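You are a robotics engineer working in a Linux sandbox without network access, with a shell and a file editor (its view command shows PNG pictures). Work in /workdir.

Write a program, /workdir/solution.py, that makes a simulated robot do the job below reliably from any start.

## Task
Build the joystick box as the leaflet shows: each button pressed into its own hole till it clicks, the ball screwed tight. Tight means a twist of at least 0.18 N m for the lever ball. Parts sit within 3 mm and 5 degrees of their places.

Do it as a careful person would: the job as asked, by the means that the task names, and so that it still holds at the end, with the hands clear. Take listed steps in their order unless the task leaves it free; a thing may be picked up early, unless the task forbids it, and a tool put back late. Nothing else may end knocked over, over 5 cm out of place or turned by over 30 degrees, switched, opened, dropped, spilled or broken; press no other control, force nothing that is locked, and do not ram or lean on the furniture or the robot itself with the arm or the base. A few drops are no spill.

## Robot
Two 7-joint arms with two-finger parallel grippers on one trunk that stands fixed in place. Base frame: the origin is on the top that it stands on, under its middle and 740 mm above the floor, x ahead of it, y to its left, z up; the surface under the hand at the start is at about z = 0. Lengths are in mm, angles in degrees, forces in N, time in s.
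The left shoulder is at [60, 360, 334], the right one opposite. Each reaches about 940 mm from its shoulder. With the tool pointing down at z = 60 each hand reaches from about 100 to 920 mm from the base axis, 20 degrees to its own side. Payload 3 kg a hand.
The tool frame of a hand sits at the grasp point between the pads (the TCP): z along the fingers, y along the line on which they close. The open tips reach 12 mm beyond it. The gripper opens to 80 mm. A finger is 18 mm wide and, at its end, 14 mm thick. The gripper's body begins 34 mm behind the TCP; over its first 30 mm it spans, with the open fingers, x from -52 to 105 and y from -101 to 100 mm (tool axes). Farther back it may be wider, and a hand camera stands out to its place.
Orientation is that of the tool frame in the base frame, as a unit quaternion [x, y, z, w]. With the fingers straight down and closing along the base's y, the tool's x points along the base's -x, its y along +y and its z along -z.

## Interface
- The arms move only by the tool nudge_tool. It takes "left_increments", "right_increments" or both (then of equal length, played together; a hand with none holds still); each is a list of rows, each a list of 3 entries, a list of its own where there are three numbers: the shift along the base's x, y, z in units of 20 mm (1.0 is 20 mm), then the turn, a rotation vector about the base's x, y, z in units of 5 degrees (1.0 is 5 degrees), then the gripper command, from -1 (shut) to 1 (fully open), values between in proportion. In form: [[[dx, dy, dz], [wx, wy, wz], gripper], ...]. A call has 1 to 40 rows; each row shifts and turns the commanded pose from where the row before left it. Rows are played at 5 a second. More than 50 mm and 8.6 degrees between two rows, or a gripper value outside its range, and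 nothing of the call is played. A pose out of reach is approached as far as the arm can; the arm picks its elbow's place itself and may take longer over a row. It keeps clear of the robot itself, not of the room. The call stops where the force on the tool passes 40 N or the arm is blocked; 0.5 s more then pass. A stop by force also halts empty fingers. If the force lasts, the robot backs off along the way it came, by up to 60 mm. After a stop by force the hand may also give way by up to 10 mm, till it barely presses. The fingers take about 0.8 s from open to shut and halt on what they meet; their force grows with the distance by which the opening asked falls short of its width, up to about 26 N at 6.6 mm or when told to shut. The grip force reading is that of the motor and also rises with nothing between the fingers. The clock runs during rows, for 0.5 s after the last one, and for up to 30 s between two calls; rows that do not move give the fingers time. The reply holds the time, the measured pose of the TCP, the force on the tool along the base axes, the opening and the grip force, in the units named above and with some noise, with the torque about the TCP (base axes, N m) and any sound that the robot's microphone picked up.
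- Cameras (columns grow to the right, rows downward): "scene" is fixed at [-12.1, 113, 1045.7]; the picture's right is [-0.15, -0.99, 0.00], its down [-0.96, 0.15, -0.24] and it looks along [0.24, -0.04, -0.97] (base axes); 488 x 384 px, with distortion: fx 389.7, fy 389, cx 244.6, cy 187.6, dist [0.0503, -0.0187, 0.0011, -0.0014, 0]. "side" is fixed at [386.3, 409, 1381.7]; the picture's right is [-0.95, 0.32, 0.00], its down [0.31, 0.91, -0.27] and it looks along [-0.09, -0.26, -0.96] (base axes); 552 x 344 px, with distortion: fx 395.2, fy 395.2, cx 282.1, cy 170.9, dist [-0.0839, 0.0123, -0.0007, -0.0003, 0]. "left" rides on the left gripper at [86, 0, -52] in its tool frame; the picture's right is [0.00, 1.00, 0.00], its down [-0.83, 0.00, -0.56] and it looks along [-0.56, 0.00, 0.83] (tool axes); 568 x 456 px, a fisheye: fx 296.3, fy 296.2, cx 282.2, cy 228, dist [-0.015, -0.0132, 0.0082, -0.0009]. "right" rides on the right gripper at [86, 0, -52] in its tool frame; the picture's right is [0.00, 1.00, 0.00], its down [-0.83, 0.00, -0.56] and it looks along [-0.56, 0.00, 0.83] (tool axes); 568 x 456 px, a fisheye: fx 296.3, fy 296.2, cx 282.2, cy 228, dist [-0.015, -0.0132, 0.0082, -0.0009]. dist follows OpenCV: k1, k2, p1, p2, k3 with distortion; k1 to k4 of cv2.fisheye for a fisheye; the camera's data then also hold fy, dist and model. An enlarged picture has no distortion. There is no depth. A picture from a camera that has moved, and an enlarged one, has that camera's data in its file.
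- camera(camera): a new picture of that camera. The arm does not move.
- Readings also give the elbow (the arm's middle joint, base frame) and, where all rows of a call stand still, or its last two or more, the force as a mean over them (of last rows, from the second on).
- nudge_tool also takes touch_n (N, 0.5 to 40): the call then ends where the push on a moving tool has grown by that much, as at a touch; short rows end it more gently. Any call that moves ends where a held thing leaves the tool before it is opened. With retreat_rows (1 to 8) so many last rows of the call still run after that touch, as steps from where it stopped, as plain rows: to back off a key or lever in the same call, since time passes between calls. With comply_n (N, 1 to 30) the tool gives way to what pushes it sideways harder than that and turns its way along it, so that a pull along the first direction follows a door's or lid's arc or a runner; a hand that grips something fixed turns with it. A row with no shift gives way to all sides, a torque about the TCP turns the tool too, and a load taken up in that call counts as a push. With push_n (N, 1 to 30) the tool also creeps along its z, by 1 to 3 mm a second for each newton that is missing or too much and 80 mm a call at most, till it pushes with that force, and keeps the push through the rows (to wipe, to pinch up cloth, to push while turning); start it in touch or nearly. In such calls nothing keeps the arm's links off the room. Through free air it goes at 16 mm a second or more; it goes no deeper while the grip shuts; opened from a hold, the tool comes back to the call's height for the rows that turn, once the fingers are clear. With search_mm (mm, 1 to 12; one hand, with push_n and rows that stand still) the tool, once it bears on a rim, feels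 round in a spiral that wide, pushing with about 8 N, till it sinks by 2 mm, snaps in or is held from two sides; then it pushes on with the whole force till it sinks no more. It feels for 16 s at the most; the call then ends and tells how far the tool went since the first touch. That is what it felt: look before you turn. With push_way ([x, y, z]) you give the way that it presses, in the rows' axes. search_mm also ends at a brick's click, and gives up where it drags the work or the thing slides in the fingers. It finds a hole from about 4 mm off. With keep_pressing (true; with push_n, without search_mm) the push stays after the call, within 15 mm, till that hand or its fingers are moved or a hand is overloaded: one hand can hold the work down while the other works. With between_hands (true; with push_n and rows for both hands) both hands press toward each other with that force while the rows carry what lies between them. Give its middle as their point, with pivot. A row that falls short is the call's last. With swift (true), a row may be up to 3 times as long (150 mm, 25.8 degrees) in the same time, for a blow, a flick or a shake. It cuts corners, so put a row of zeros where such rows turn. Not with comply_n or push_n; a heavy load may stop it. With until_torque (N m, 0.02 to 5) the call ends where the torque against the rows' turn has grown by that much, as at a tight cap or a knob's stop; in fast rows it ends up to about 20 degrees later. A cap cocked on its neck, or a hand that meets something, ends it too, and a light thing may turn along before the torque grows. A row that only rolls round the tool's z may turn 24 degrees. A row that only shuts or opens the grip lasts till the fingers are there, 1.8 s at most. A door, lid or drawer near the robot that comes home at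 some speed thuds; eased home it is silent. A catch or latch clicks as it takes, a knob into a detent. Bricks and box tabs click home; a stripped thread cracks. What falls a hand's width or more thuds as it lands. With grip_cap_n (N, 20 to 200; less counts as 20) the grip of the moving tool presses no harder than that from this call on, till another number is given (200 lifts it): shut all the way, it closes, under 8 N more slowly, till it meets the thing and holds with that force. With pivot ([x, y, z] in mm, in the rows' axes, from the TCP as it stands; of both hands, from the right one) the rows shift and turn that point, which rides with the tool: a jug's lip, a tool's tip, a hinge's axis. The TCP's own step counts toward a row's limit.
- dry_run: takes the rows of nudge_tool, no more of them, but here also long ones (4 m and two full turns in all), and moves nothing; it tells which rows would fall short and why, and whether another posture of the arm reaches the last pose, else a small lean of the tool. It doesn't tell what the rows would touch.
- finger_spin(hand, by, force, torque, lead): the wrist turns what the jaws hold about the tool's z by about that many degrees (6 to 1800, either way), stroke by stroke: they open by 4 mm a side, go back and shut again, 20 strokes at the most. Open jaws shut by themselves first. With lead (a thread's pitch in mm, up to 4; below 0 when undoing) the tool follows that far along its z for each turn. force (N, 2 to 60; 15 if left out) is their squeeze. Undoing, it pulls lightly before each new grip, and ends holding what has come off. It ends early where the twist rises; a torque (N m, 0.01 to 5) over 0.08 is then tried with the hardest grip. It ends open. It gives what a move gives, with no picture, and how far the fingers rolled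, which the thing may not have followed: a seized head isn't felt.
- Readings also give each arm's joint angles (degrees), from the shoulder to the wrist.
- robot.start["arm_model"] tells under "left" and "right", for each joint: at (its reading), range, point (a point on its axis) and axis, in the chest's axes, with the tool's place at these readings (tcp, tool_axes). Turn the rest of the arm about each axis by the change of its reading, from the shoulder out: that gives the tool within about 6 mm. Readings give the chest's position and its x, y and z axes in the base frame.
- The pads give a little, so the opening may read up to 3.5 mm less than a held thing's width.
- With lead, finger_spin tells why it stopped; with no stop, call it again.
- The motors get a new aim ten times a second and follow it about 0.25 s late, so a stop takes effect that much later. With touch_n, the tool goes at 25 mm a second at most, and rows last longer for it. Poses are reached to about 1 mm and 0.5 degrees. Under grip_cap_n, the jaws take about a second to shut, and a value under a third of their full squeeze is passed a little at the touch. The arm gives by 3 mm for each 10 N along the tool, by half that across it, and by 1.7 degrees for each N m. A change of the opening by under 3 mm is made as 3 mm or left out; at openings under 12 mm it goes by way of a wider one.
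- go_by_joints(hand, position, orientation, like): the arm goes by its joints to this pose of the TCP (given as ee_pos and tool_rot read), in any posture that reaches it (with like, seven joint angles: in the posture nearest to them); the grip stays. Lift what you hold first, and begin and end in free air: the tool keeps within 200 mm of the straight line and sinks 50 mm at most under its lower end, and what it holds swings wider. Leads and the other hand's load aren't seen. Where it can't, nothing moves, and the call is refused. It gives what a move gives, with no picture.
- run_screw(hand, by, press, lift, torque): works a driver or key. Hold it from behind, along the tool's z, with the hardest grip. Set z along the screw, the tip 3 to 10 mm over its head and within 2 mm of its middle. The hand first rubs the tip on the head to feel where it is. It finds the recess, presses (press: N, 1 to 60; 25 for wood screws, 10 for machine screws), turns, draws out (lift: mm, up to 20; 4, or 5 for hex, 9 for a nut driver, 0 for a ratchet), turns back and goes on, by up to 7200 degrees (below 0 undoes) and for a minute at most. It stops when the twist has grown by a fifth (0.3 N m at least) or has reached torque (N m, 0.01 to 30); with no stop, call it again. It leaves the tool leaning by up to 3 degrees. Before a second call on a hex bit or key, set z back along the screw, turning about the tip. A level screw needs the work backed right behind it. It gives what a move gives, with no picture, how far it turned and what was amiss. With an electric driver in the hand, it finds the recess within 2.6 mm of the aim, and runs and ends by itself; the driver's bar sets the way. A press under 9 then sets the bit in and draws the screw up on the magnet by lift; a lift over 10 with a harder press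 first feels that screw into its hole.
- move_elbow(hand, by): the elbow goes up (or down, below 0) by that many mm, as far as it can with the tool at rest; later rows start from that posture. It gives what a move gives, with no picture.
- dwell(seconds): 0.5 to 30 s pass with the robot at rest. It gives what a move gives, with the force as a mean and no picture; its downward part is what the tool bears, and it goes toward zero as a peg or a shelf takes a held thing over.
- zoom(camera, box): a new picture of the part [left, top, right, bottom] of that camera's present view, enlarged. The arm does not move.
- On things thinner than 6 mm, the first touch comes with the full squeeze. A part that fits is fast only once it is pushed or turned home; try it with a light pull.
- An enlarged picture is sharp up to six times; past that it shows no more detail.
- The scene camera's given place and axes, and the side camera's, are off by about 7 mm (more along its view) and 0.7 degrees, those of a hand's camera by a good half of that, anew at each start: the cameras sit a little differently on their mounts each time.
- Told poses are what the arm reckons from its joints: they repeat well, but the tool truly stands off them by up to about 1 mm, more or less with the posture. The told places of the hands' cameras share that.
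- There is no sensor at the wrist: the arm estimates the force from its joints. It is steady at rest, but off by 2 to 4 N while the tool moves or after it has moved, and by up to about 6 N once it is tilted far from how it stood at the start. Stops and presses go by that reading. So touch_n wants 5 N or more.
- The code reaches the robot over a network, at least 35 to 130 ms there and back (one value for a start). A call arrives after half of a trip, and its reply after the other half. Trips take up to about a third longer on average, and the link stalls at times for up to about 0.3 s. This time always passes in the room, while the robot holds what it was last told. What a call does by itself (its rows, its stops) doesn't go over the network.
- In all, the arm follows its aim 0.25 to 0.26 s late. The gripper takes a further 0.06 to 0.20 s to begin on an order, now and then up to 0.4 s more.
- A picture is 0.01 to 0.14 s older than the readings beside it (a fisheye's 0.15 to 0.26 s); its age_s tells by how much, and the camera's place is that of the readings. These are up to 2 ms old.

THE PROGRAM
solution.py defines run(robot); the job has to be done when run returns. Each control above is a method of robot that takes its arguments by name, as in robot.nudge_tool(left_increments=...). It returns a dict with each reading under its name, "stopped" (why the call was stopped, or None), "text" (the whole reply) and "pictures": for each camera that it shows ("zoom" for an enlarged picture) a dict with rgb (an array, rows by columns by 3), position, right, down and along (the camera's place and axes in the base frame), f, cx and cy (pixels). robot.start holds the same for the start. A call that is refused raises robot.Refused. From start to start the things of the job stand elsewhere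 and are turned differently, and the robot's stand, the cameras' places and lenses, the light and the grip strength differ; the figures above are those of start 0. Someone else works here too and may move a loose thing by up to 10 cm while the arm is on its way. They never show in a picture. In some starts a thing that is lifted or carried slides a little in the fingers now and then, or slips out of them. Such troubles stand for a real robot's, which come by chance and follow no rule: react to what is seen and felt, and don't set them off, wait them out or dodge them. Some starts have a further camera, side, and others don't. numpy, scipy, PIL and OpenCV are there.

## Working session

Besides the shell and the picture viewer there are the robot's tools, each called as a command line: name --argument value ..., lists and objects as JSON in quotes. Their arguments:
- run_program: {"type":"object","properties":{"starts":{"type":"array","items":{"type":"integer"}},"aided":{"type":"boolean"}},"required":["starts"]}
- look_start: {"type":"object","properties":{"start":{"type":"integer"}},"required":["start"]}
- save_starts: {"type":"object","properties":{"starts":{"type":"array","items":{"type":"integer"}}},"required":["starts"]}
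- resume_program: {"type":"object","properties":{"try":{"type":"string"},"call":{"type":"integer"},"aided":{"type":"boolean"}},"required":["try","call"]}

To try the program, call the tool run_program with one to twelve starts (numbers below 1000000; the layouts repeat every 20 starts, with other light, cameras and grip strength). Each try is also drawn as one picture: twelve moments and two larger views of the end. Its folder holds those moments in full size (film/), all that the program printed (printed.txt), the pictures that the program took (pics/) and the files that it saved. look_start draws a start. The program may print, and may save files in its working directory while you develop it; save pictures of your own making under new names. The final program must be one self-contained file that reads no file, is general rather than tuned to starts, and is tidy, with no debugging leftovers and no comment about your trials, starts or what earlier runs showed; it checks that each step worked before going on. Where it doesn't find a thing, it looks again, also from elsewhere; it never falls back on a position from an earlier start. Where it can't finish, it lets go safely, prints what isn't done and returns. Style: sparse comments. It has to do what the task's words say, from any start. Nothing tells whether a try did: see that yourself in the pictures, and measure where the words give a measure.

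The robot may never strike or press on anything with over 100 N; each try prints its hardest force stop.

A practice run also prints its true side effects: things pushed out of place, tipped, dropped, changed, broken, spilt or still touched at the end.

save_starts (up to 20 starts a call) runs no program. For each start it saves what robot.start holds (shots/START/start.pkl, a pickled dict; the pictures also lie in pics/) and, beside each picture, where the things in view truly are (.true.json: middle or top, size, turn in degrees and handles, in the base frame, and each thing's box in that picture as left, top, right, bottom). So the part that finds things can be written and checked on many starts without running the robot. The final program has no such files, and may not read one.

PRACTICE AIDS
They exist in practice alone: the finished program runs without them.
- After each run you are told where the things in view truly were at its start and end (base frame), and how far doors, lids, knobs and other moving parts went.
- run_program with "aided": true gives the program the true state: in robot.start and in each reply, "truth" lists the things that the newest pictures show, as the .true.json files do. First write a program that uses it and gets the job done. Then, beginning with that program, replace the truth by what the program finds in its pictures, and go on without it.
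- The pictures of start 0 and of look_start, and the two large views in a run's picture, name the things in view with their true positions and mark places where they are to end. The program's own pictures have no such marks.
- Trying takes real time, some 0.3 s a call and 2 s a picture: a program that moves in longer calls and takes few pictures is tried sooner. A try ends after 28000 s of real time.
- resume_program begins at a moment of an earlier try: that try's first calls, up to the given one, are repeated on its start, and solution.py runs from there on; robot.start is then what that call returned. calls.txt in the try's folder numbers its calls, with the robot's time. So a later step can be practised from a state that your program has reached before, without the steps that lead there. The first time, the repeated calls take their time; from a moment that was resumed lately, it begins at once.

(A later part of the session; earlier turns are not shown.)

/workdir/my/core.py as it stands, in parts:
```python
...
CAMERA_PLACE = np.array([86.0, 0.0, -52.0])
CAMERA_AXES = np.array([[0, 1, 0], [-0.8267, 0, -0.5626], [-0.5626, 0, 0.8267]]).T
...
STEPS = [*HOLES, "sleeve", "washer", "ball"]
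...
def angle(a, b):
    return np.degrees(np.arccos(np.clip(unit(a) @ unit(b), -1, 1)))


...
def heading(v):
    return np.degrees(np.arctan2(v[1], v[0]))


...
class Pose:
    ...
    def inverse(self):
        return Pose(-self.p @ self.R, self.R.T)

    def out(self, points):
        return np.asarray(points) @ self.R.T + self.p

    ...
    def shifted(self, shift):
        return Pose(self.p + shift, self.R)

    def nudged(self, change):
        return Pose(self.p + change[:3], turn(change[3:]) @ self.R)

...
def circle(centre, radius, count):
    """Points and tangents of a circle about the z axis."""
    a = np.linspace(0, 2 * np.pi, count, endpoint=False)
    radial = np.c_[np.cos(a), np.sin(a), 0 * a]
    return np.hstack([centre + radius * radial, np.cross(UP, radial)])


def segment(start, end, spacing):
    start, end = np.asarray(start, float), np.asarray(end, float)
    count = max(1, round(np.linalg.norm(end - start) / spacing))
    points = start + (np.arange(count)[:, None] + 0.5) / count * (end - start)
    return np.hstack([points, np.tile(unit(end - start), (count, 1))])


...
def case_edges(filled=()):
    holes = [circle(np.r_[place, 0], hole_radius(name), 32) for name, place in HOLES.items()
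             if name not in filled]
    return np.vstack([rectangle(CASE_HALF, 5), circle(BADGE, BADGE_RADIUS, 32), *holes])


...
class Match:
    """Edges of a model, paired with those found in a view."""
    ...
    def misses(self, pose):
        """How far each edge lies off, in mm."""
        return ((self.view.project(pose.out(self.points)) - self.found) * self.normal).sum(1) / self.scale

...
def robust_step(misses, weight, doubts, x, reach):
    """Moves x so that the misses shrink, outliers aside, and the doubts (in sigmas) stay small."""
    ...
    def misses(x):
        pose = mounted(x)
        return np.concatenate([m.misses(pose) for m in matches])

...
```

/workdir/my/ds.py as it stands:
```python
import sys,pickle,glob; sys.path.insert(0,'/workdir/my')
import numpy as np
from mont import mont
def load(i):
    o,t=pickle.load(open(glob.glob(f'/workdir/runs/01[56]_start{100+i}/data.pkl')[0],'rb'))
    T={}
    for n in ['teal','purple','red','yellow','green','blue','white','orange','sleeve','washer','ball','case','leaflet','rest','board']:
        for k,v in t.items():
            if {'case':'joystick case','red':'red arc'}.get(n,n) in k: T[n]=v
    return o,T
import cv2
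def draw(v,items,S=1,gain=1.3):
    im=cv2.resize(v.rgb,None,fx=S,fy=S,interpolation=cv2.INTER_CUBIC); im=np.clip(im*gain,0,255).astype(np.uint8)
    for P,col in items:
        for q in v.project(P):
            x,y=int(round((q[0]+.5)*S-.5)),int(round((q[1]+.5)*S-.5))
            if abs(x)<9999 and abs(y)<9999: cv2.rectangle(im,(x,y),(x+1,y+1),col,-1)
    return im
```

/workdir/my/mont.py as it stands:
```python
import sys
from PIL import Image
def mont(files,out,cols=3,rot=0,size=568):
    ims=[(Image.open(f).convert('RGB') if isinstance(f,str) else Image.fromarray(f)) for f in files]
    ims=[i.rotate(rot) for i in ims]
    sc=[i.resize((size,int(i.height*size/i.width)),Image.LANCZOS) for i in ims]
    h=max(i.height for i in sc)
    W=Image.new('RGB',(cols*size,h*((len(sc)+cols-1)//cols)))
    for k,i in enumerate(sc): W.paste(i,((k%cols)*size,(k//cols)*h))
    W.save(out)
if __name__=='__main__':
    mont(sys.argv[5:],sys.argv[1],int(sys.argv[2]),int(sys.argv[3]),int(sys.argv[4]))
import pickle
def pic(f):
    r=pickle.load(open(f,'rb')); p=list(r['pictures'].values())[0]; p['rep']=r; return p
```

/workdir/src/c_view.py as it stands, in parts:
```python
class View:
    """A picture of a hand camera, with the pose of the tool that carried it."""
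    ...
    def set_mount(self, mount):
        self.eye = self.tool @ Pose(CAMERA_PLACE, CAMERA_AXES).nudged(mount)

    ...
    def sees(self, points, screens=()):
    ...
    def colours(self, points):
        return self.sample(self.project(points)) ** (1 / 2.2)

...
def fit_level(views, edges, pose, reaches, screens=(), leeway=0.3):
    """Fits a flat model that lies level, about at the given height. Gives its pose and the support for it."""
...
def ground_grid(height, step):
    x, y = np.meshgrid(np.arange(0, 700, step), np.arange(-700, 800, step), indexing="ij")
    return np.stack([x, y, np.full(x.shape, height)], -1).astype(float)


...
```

View /workdir/my/m1.png

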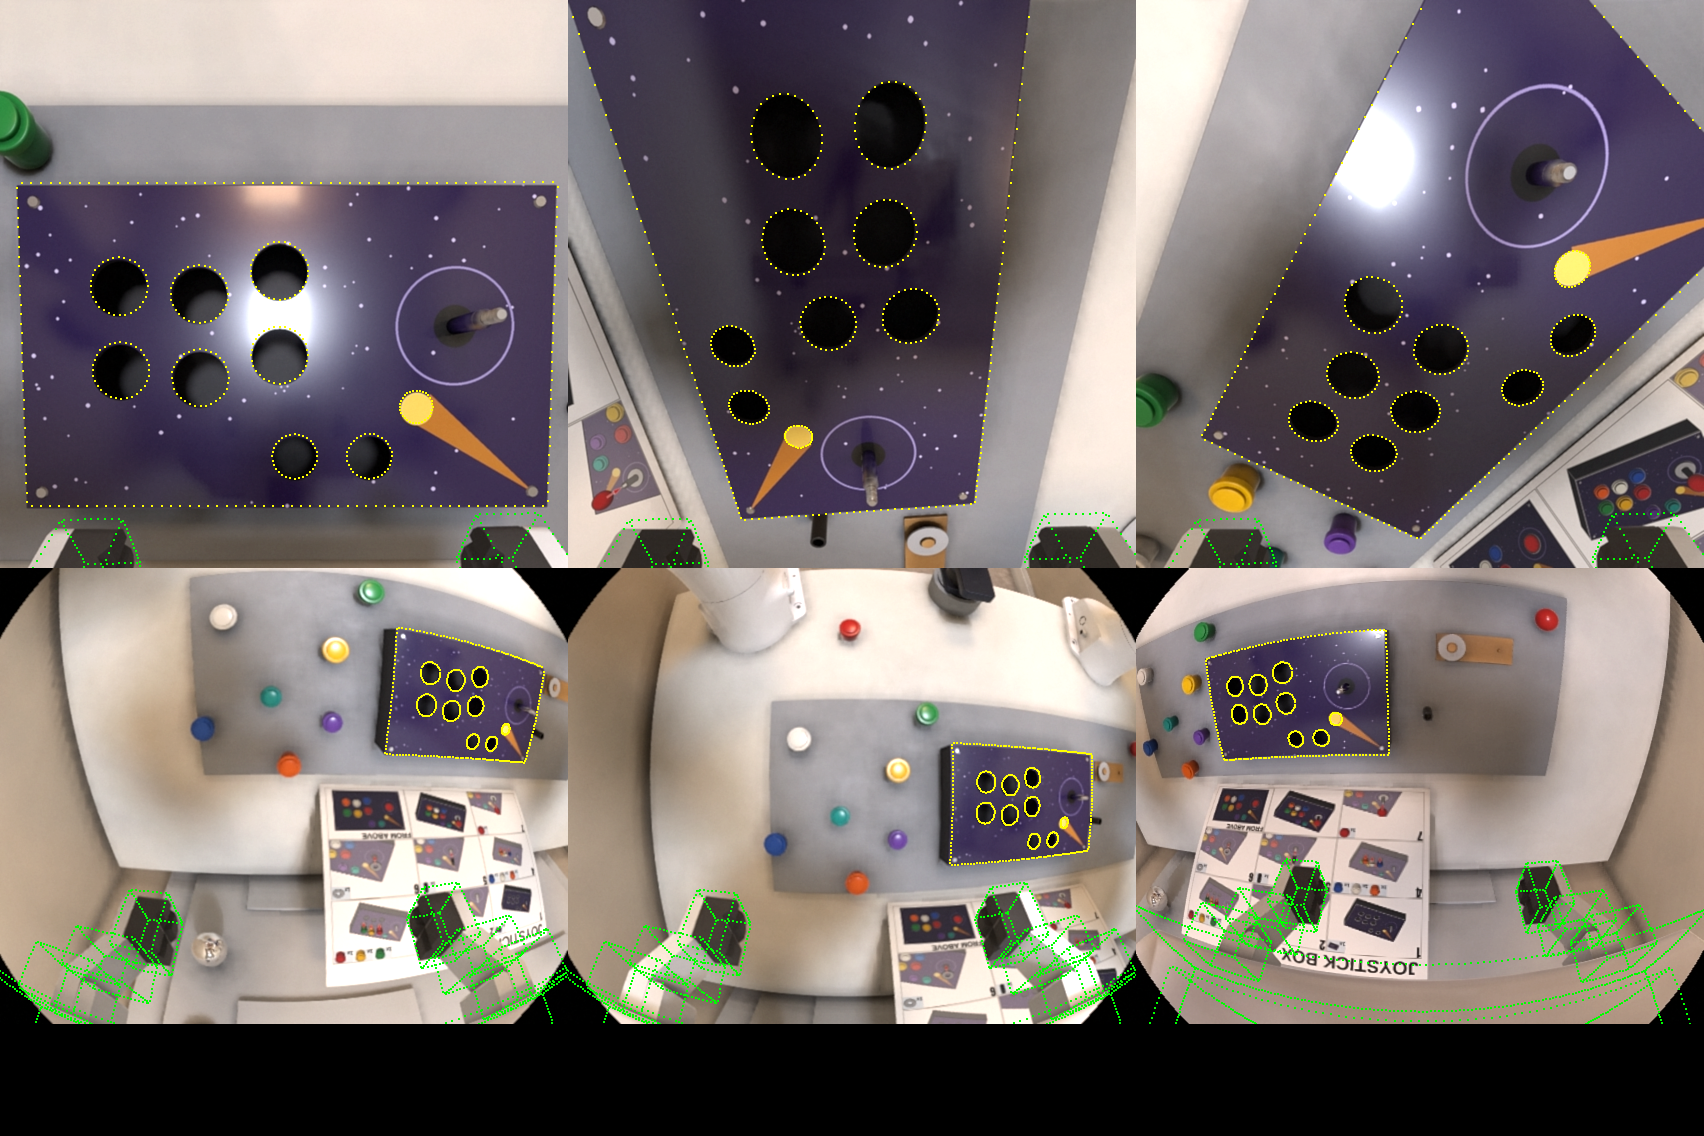

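```bash
cd /workdir/my; python3 - <<'E'
from ds import *; from core import *
cal=pickle.load(open('cal.pkl','rb'))
for i in (19,12,16,18):
  o,T=load(i)
  for h in('left','right'):
    m,cs=cal[i,h]
    for k in range(3):
        v=View(*o[f'c{h}{k}z'],np.zeros(6),80); off=o[f'c{h}{k}z'][0]['position']-v.eye.p
        v.set_mount(m); q,s=fit_level([v],case_edges(),cs,(2,1,1),leeway=10)
        print(i,h,k,np.round(off,2),np.round(q.p-cs.p,2),round(heading(q.R[:,0])-heading(cs.R[:,0]),2),round(s,2))
E
```

```text
19 left 0 [-1.4  -0.38 -0.56] [ 0.02 -0.06 -0.03] 0.04 0.91
19 left 1 [-0.85 -0.18 -0.23] [-0.   -0.01 -0.04] 0.07 0.88
19 left 2 [-1.13 -0.98 -0.38] [-0.04  0.03  0.02] -0.11 0.9
19 right 0 [-0.65 -0.13  0.32] [1.25 0.13 0.03] 0.04 0.89
19 right 1 [-0.37 -0.89  0.35] [-0.   -0.05  0.08] -0.05 0.87
19 right 2 [-0.23  0.07  0.32] [-0.08 -0.    0.03] 0.06 0.91
12 left 0 [-1.81  0.04 -0.16] [ 0.1  -0.08  0.04] 0.04 0.91
12 left 1 [-1.34  0.34 -0.82] [-0.02  0.13  0.09] 0.03 0.89
12 left 2 [-1.28 -0.6  -0.19] [-0.1   0.02 -0.02] -0.08 0.9
12 right 0 [-0.29 -0.21  0.7 ] [-0.01  0.03 -0.13] 0.07 0.9
12 right 1 [-0.11 -0.35  0.36] [ 0.01 -0.05  0.1 ] -0.03 0.87
12 right 2 [-0.18 -0.05 -0.21] [-0.05  0.09  0.21] -0.02 0.9
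16 left 0 [-0.83 -1.91 -0.02] [-0.03  0.21 -0.07] 0.05 0.86
16 left 1 [-0.75 -1.01 -0.32] [-0.09  0.03  0.23] 0.01 0.9
16 left 2 [-0.47 -1.68 -0.61] [ 0.04 -0.09  0.06] -0.03 0.9
16 right 0 [ 0.01 -0.54  0.6 ] [ 0.02  0.03 -0.07] 0.0 0.91
16 right 1 [ 0.35 -0.84  0.29] [ 0.01 -0.02 -0.06] -0.01 0.89
16 right 2 [-0.05 -0.47  0.32] [-0.12  0.    0.18] 0.05 0.92
18 left 0 [-0.51 -0.9   0.18] [-0.04  0.02 -0.03] 0.06 0.91
18 left 1 [ 0.13 -0.58 -0.87] [-0.03  0.09  0.24] 0.02 0.91
18 left 2 [-0.53 -1.55 -0.04] [ 0.05 -0.01 -0.07] -0.04 0.91
18 right 0 [-0.36  0.1   0.31] [ 0.05 -0.04 -0.03] 0.03 0.92
18 right 1 [ 0.06 -0.39  0.41] [-0.05  0.02  0.01] -0.05 0.88
18 right 2 [ 0.1  -0.    0.35] [-0.05  0.04 -0.08] 0.05 0.92
```

```bash
cd /workdir/my; cat > o2.py <<'E'
from ds import *; from core import *
import core
from scipy.optimize import least_squares
cal=pickle.load(open('cal.pkl','rb'))
E=case_edges(); out={0:[],1:[]}
for i in range(20):
  o,T=load(i); c=np.array(T['case']['centre'][:2]+[59])
  for h in('left','right'):
    m,cs=cal[i,h]; obs=[]
    for k in [f'c{h}{k}z' for k in range(3)]+['near'+h,'far'+h]:
        v=View(*o[k],m,80); x=np.zeros(6)
        for reach in (4,2,1.2,1):
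            M=Match(v,cs.nudged(x),E,reach); x=robust_step(lambda x:M.misses(cs.nudged(x)),M.weight,lambda x:[],x,reach)
        rel=v.eye.inverse()@cs.nudged(x); v.set_mount(np.zeros(6))
        obs.append((v.tool,o[k][0]['position']-v.eye.p,rel))
    for mode in (0,1):
        def res(x):
            r=[]
            for t,off,rel in obs:
                w=t.shifted(off*mode)@Pose(CAMERA_PLACE,CAMERA_AXES).nudged(x[:6])@rel
                r.append(np.r_[w.p-c,Rotation.from_matrix(w.R).as_rotvec(degrees=True)*3])
            return np.array(r)
        s=least_squares(lambda x:res(x)[:3].ravel(),m); out[mode].append(res(s.x))
for mode in out:
    a=np.array(out[mode]); print(mode,'rms per view'); print(np.round(np.sqrt((a**2).mean(0)),2)); print('demeaned',np.round(np.sqrt(((a-a[:,:3].mean(1,keepdims=True))[:,:3]**2).mean((0,1))),2))
print(np.round(out[0][39],2))
E
python3 o2.py
```

```text
0 rms per view
[[0.21 0.19 0.15 0.22 0.23 0.11]
 [0.36 0.33 0.14 0.29 0.38 0.14]
 [0.31 0.33 0.14 0.26 0.38 0.12]
 [0.61 0.94 0.65 0.54 0.51 0.22]
 [0.67 0.9  0.91 0.37 0.39 0.21]]
demeaned [0.2  0.18 0.14 0.1  0.28 0.12]
1 rms per view
[[0.36 0.42 0.19 0.22 0.23 0.11]
 [0.75 0.86 0.18 0.29 0.38 0.15]
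 [0.72 0.64 0.17 0.27 0.37 0.13]
 [0.7  0.96 0.66 0.54 0.5  0.22]
 [0.72 0.94 0.87 0.37 0.39 0.21]]
demeaned [0.41 0.33 0.17 0.1  0.28 0.12]
[[ 0.78  0.06 -0.09  0.21 -0.26 -0.05]
 [-0.37 -0.55 -0.14  0.13  0.09 -0.16]
 [-0.39 -0.09 -0.13  0.11  0.45  0.14]
 [-0.79  0.11 -0.22  0.12 -0.57  0.01]
 [-1.35  0.47 -0.7   0.36  0.45  0.11]]
```

```bash
cd /workdir/my; cat > o3.py <<'E'
from ds import *; from core import *
cal=pickle.load(open('cal.pkl','rb'))
def model(g):
    a,u0,u1,v0,v1,b0,top,w=g; a=np.radians(a)
    P=lambda u,v:np.array([v*np.cos(a),u,v*np.sin(a)])
    def rect(u0,u1,v0,v1,n):
        c=[P(u0,v0),P(u1,v0),P(u1,v1),P(u0,v1)]
        return np.vstack([segment(c[k-1],c[k],np.linalg.norm(c[k-1]-c[k])/n) for k in range(4)])
    return np.vstack([rect(u0,u1,v0,v1,25),rect(-w,w,b0,top,30)])
ims=[]
for i in (0,3,8,11,15):
    o,T=load(i); t=T['leaflet']['centre']; L=Pose(np.array([t[0]-96.5,t[1],0]),np.eye(3))
    vs=[View(*o[k+h],cal[i,h][0],80) for h in('left','right') for k in('far','near')]+[View(*o[f'c{h}{k}z'],cal[i,h][0],80) for h in('left','right') for k in(1,2)]
    x=np.array([63.3,-192,-79,15.5,85,4,297,210,0.])
    for reach in (5,4,3,2,2,1.5):
        E=model(x[:8]); sel=[v.sees(L.shifted([x[8],0,0]).out(E[:,:3])) for v in vs]
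        ms=[Match(v,L.shifted([x[8],0,0]),E,reach) for v in vs]
        def f(x):
            E=model(x[:8]); r=[]
            for m,s in zip(ms,sel): m.points=E[s,:3]; r.append(m.misses(L.shifted([x[8],0,0])))
            return np.concatenate(r)
        x=robust_step(f,np.concatenate([m.weight for m in ms]),lambda x:[],x,reach)
    print(i,np.round(x,1))
    if i==15: ims=[draw(v,[(L.shifted([x[8],0,0]).out(m.points),(255,0,255))],2) for v,m in zip(vs,ms)]
mont([ims[0][300:900],ims[2][300:900,400:]],'m1.png',2,0,900)
E
python3 o3.py
```

```text
0 [  60.  -191.3  -77.7   17.1   85.8    6.5  300.9  210.8   -2.7]
3 [  58.6 -192.3  -78.7   17.1   85.4    6.7  303.5  211.7   -3.5]
8 [  59.1 -191.9  -78.4   16.4   84.8    5.7  300.5  210.6   -3. ]
11 [  59.7 -191.9  -78.2   16.    84.6    5.4  299.8  211.3   -1.9]
15 [  60.5 -192.2  -79.    19.5   87.6    8.9  300.6  211.4   -6.5]
```

View /workdir/my/m1.png

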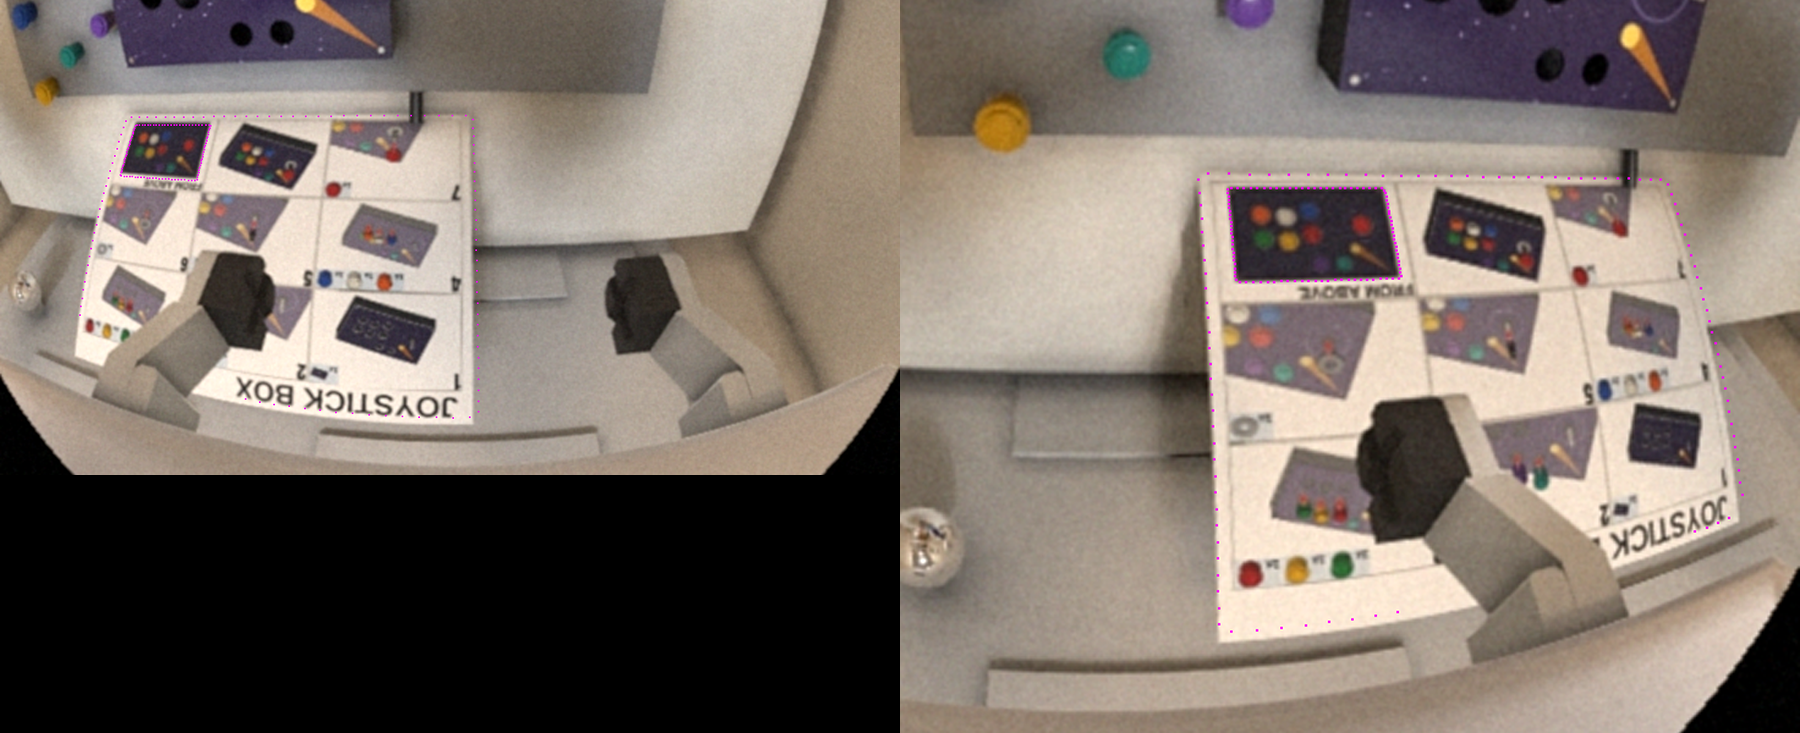

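```bash
cd /workdir/my; sed -i 's/x=np.array(\[63.3,-192,-79,15.5,85,4,297,210,0.\])/x=np.array([56,-192,-79,17,86,6,312,210,-3.])/; s/for reach in (5,4,3,2,2,1.5)/for reach in (10,8,6,5,4,3,2,2,1.5)/' o3.py; python3 o3.py
```

```text
0 [  60.  -191.3  -77.7   17.1   85.8    6.5  307.   210.8   -2.7]
3 [  58.6 -192.3  -78.7   17.1   85.4    6.7  308.2  211.6   -3.5]
8 [  59.1 -191.9  -78.4   16.4   84.8    5.7  311.4  210.6   -3.1]
11 [  59.7 -191.9  -78.2   15.9   84.6    5.4  306.6  211.3   -1.9]
15 [  57.8 -192.1  -78.9   20.9   88.5   10.5  309.8  207.5   -8.7]
```

```bash
cd /workdir/my; cat > o4.py <<'E'
from ds import *; from core import *
cal=pickle.load(open('cal.pkl','rb')); acc={}
for i in range(20):
    o,T=load(i)
    for h in('left','right'):
      for k in('near','far'):
        v=View(*o[k+h],cal[i,h][0],80); g=ground_grid(9,10); seen=v.sees(g)&(g[...,0]<530)&(np.abs(g[...,1]-cal[i,h][1].p[1])<600)
        wb=np.median(v.colours(g)[seen],axis=0)
        for n in STEPS+['rest']:
            c=np.array(T[n]['centre'] if n in T else [T['washer']['centre'][0],T['washer']['centre'][1]+34,17])
            if not v.sees(c[None])[0] or angle(c-v.eye.p,v.eye.axis)>45: continue
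            r={'sleeve':3,'washer':13}.get(n,8)
            col=np.median(v.colours(circle(c,r,16)[None,:,:3])[0],axis=0)/wb
            hsv=cv2.cvtColor(col.astype(np.float32)[None,None],cv2.COLOR_RGB2HSV)[0,0]; hsv[0]=(hsv[0]+40)%360-40
            acc.setdefault(n,[]).append(hsv)
for n in acc:
    a=np.array(acc[n]); print(n,len(a),*[np.round(np.percentile(a[:,j],[0,5,50,95,100]),2 if j else 0) for j in range(3)])
E
python3 o4.py
```

```text
purple 70 [256. 258. 262. 267. 279.] [0.42 0.46 0.52 0.55 0.58] [0.55 0.67 0.88 1.16 1.24]
red 26 [-6. -5.  1.  3.  5.] [0.46 0.49 0.69 0.76 0.78] [0.85 0.93 1.21 1.48 1.51]
yellow 48 [40. 40. 45. 47. 48.] [0.56 0.7  0.83 0.86 0.87] [0.83 0.99 1.43 1.69 1.83]
green 42 [121. 129. 134. 146. 147.] [0.35 0.37 0.54 0.62 0.65] [0.71 0.74 0.9  1.3  1.4 ]
orange 43 [15. 16. 19. 21. 21.] [0.46 0.62 0.8  0.87 0.87] [0.89 1.09 1.4  1.73 1.85]
sleeve 60 [-34.  -1. 145. 297. 317.] [0.   0.01 0.07 0.21 0.39] [0.17 0.18 0.25 0.46 0.62]
washer 43 [-32.  29. 195. 222. 227.] [0.   0.01 0.06 0.13 0.15] [0.75 0.78 1.18 1.77 1.93]
ball 40 [1. 1. 3. 4. 4.] [0.71 0.71 0.76 0.8  0.81] [0.6  0.68 0.99 1.3  1.34]
rest 40 [26. 29. 31. 34. 35.] [0.31 0.33 0.45 0.51 0.52] [0.59 0.62 1.05 1.26 1.33]
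teal 45 [161. 166. 176. 186. 193.] [0.35 0.41 0.62 0.68 0.72] [0.52 0.61 0.82 1.17 1.34]
blue 43 [220. 222. 223. 225. 226.] [0.56 0.59 0.67 0.72 0.73] [0.78 0.83 1.04 1.41 1.54]
white 31 [ -2.  31.  54. 232. 288.] [0.   0.01 0.04 0.09 0.11] [1.21 1.3  1.54 1.93 1.96]
```

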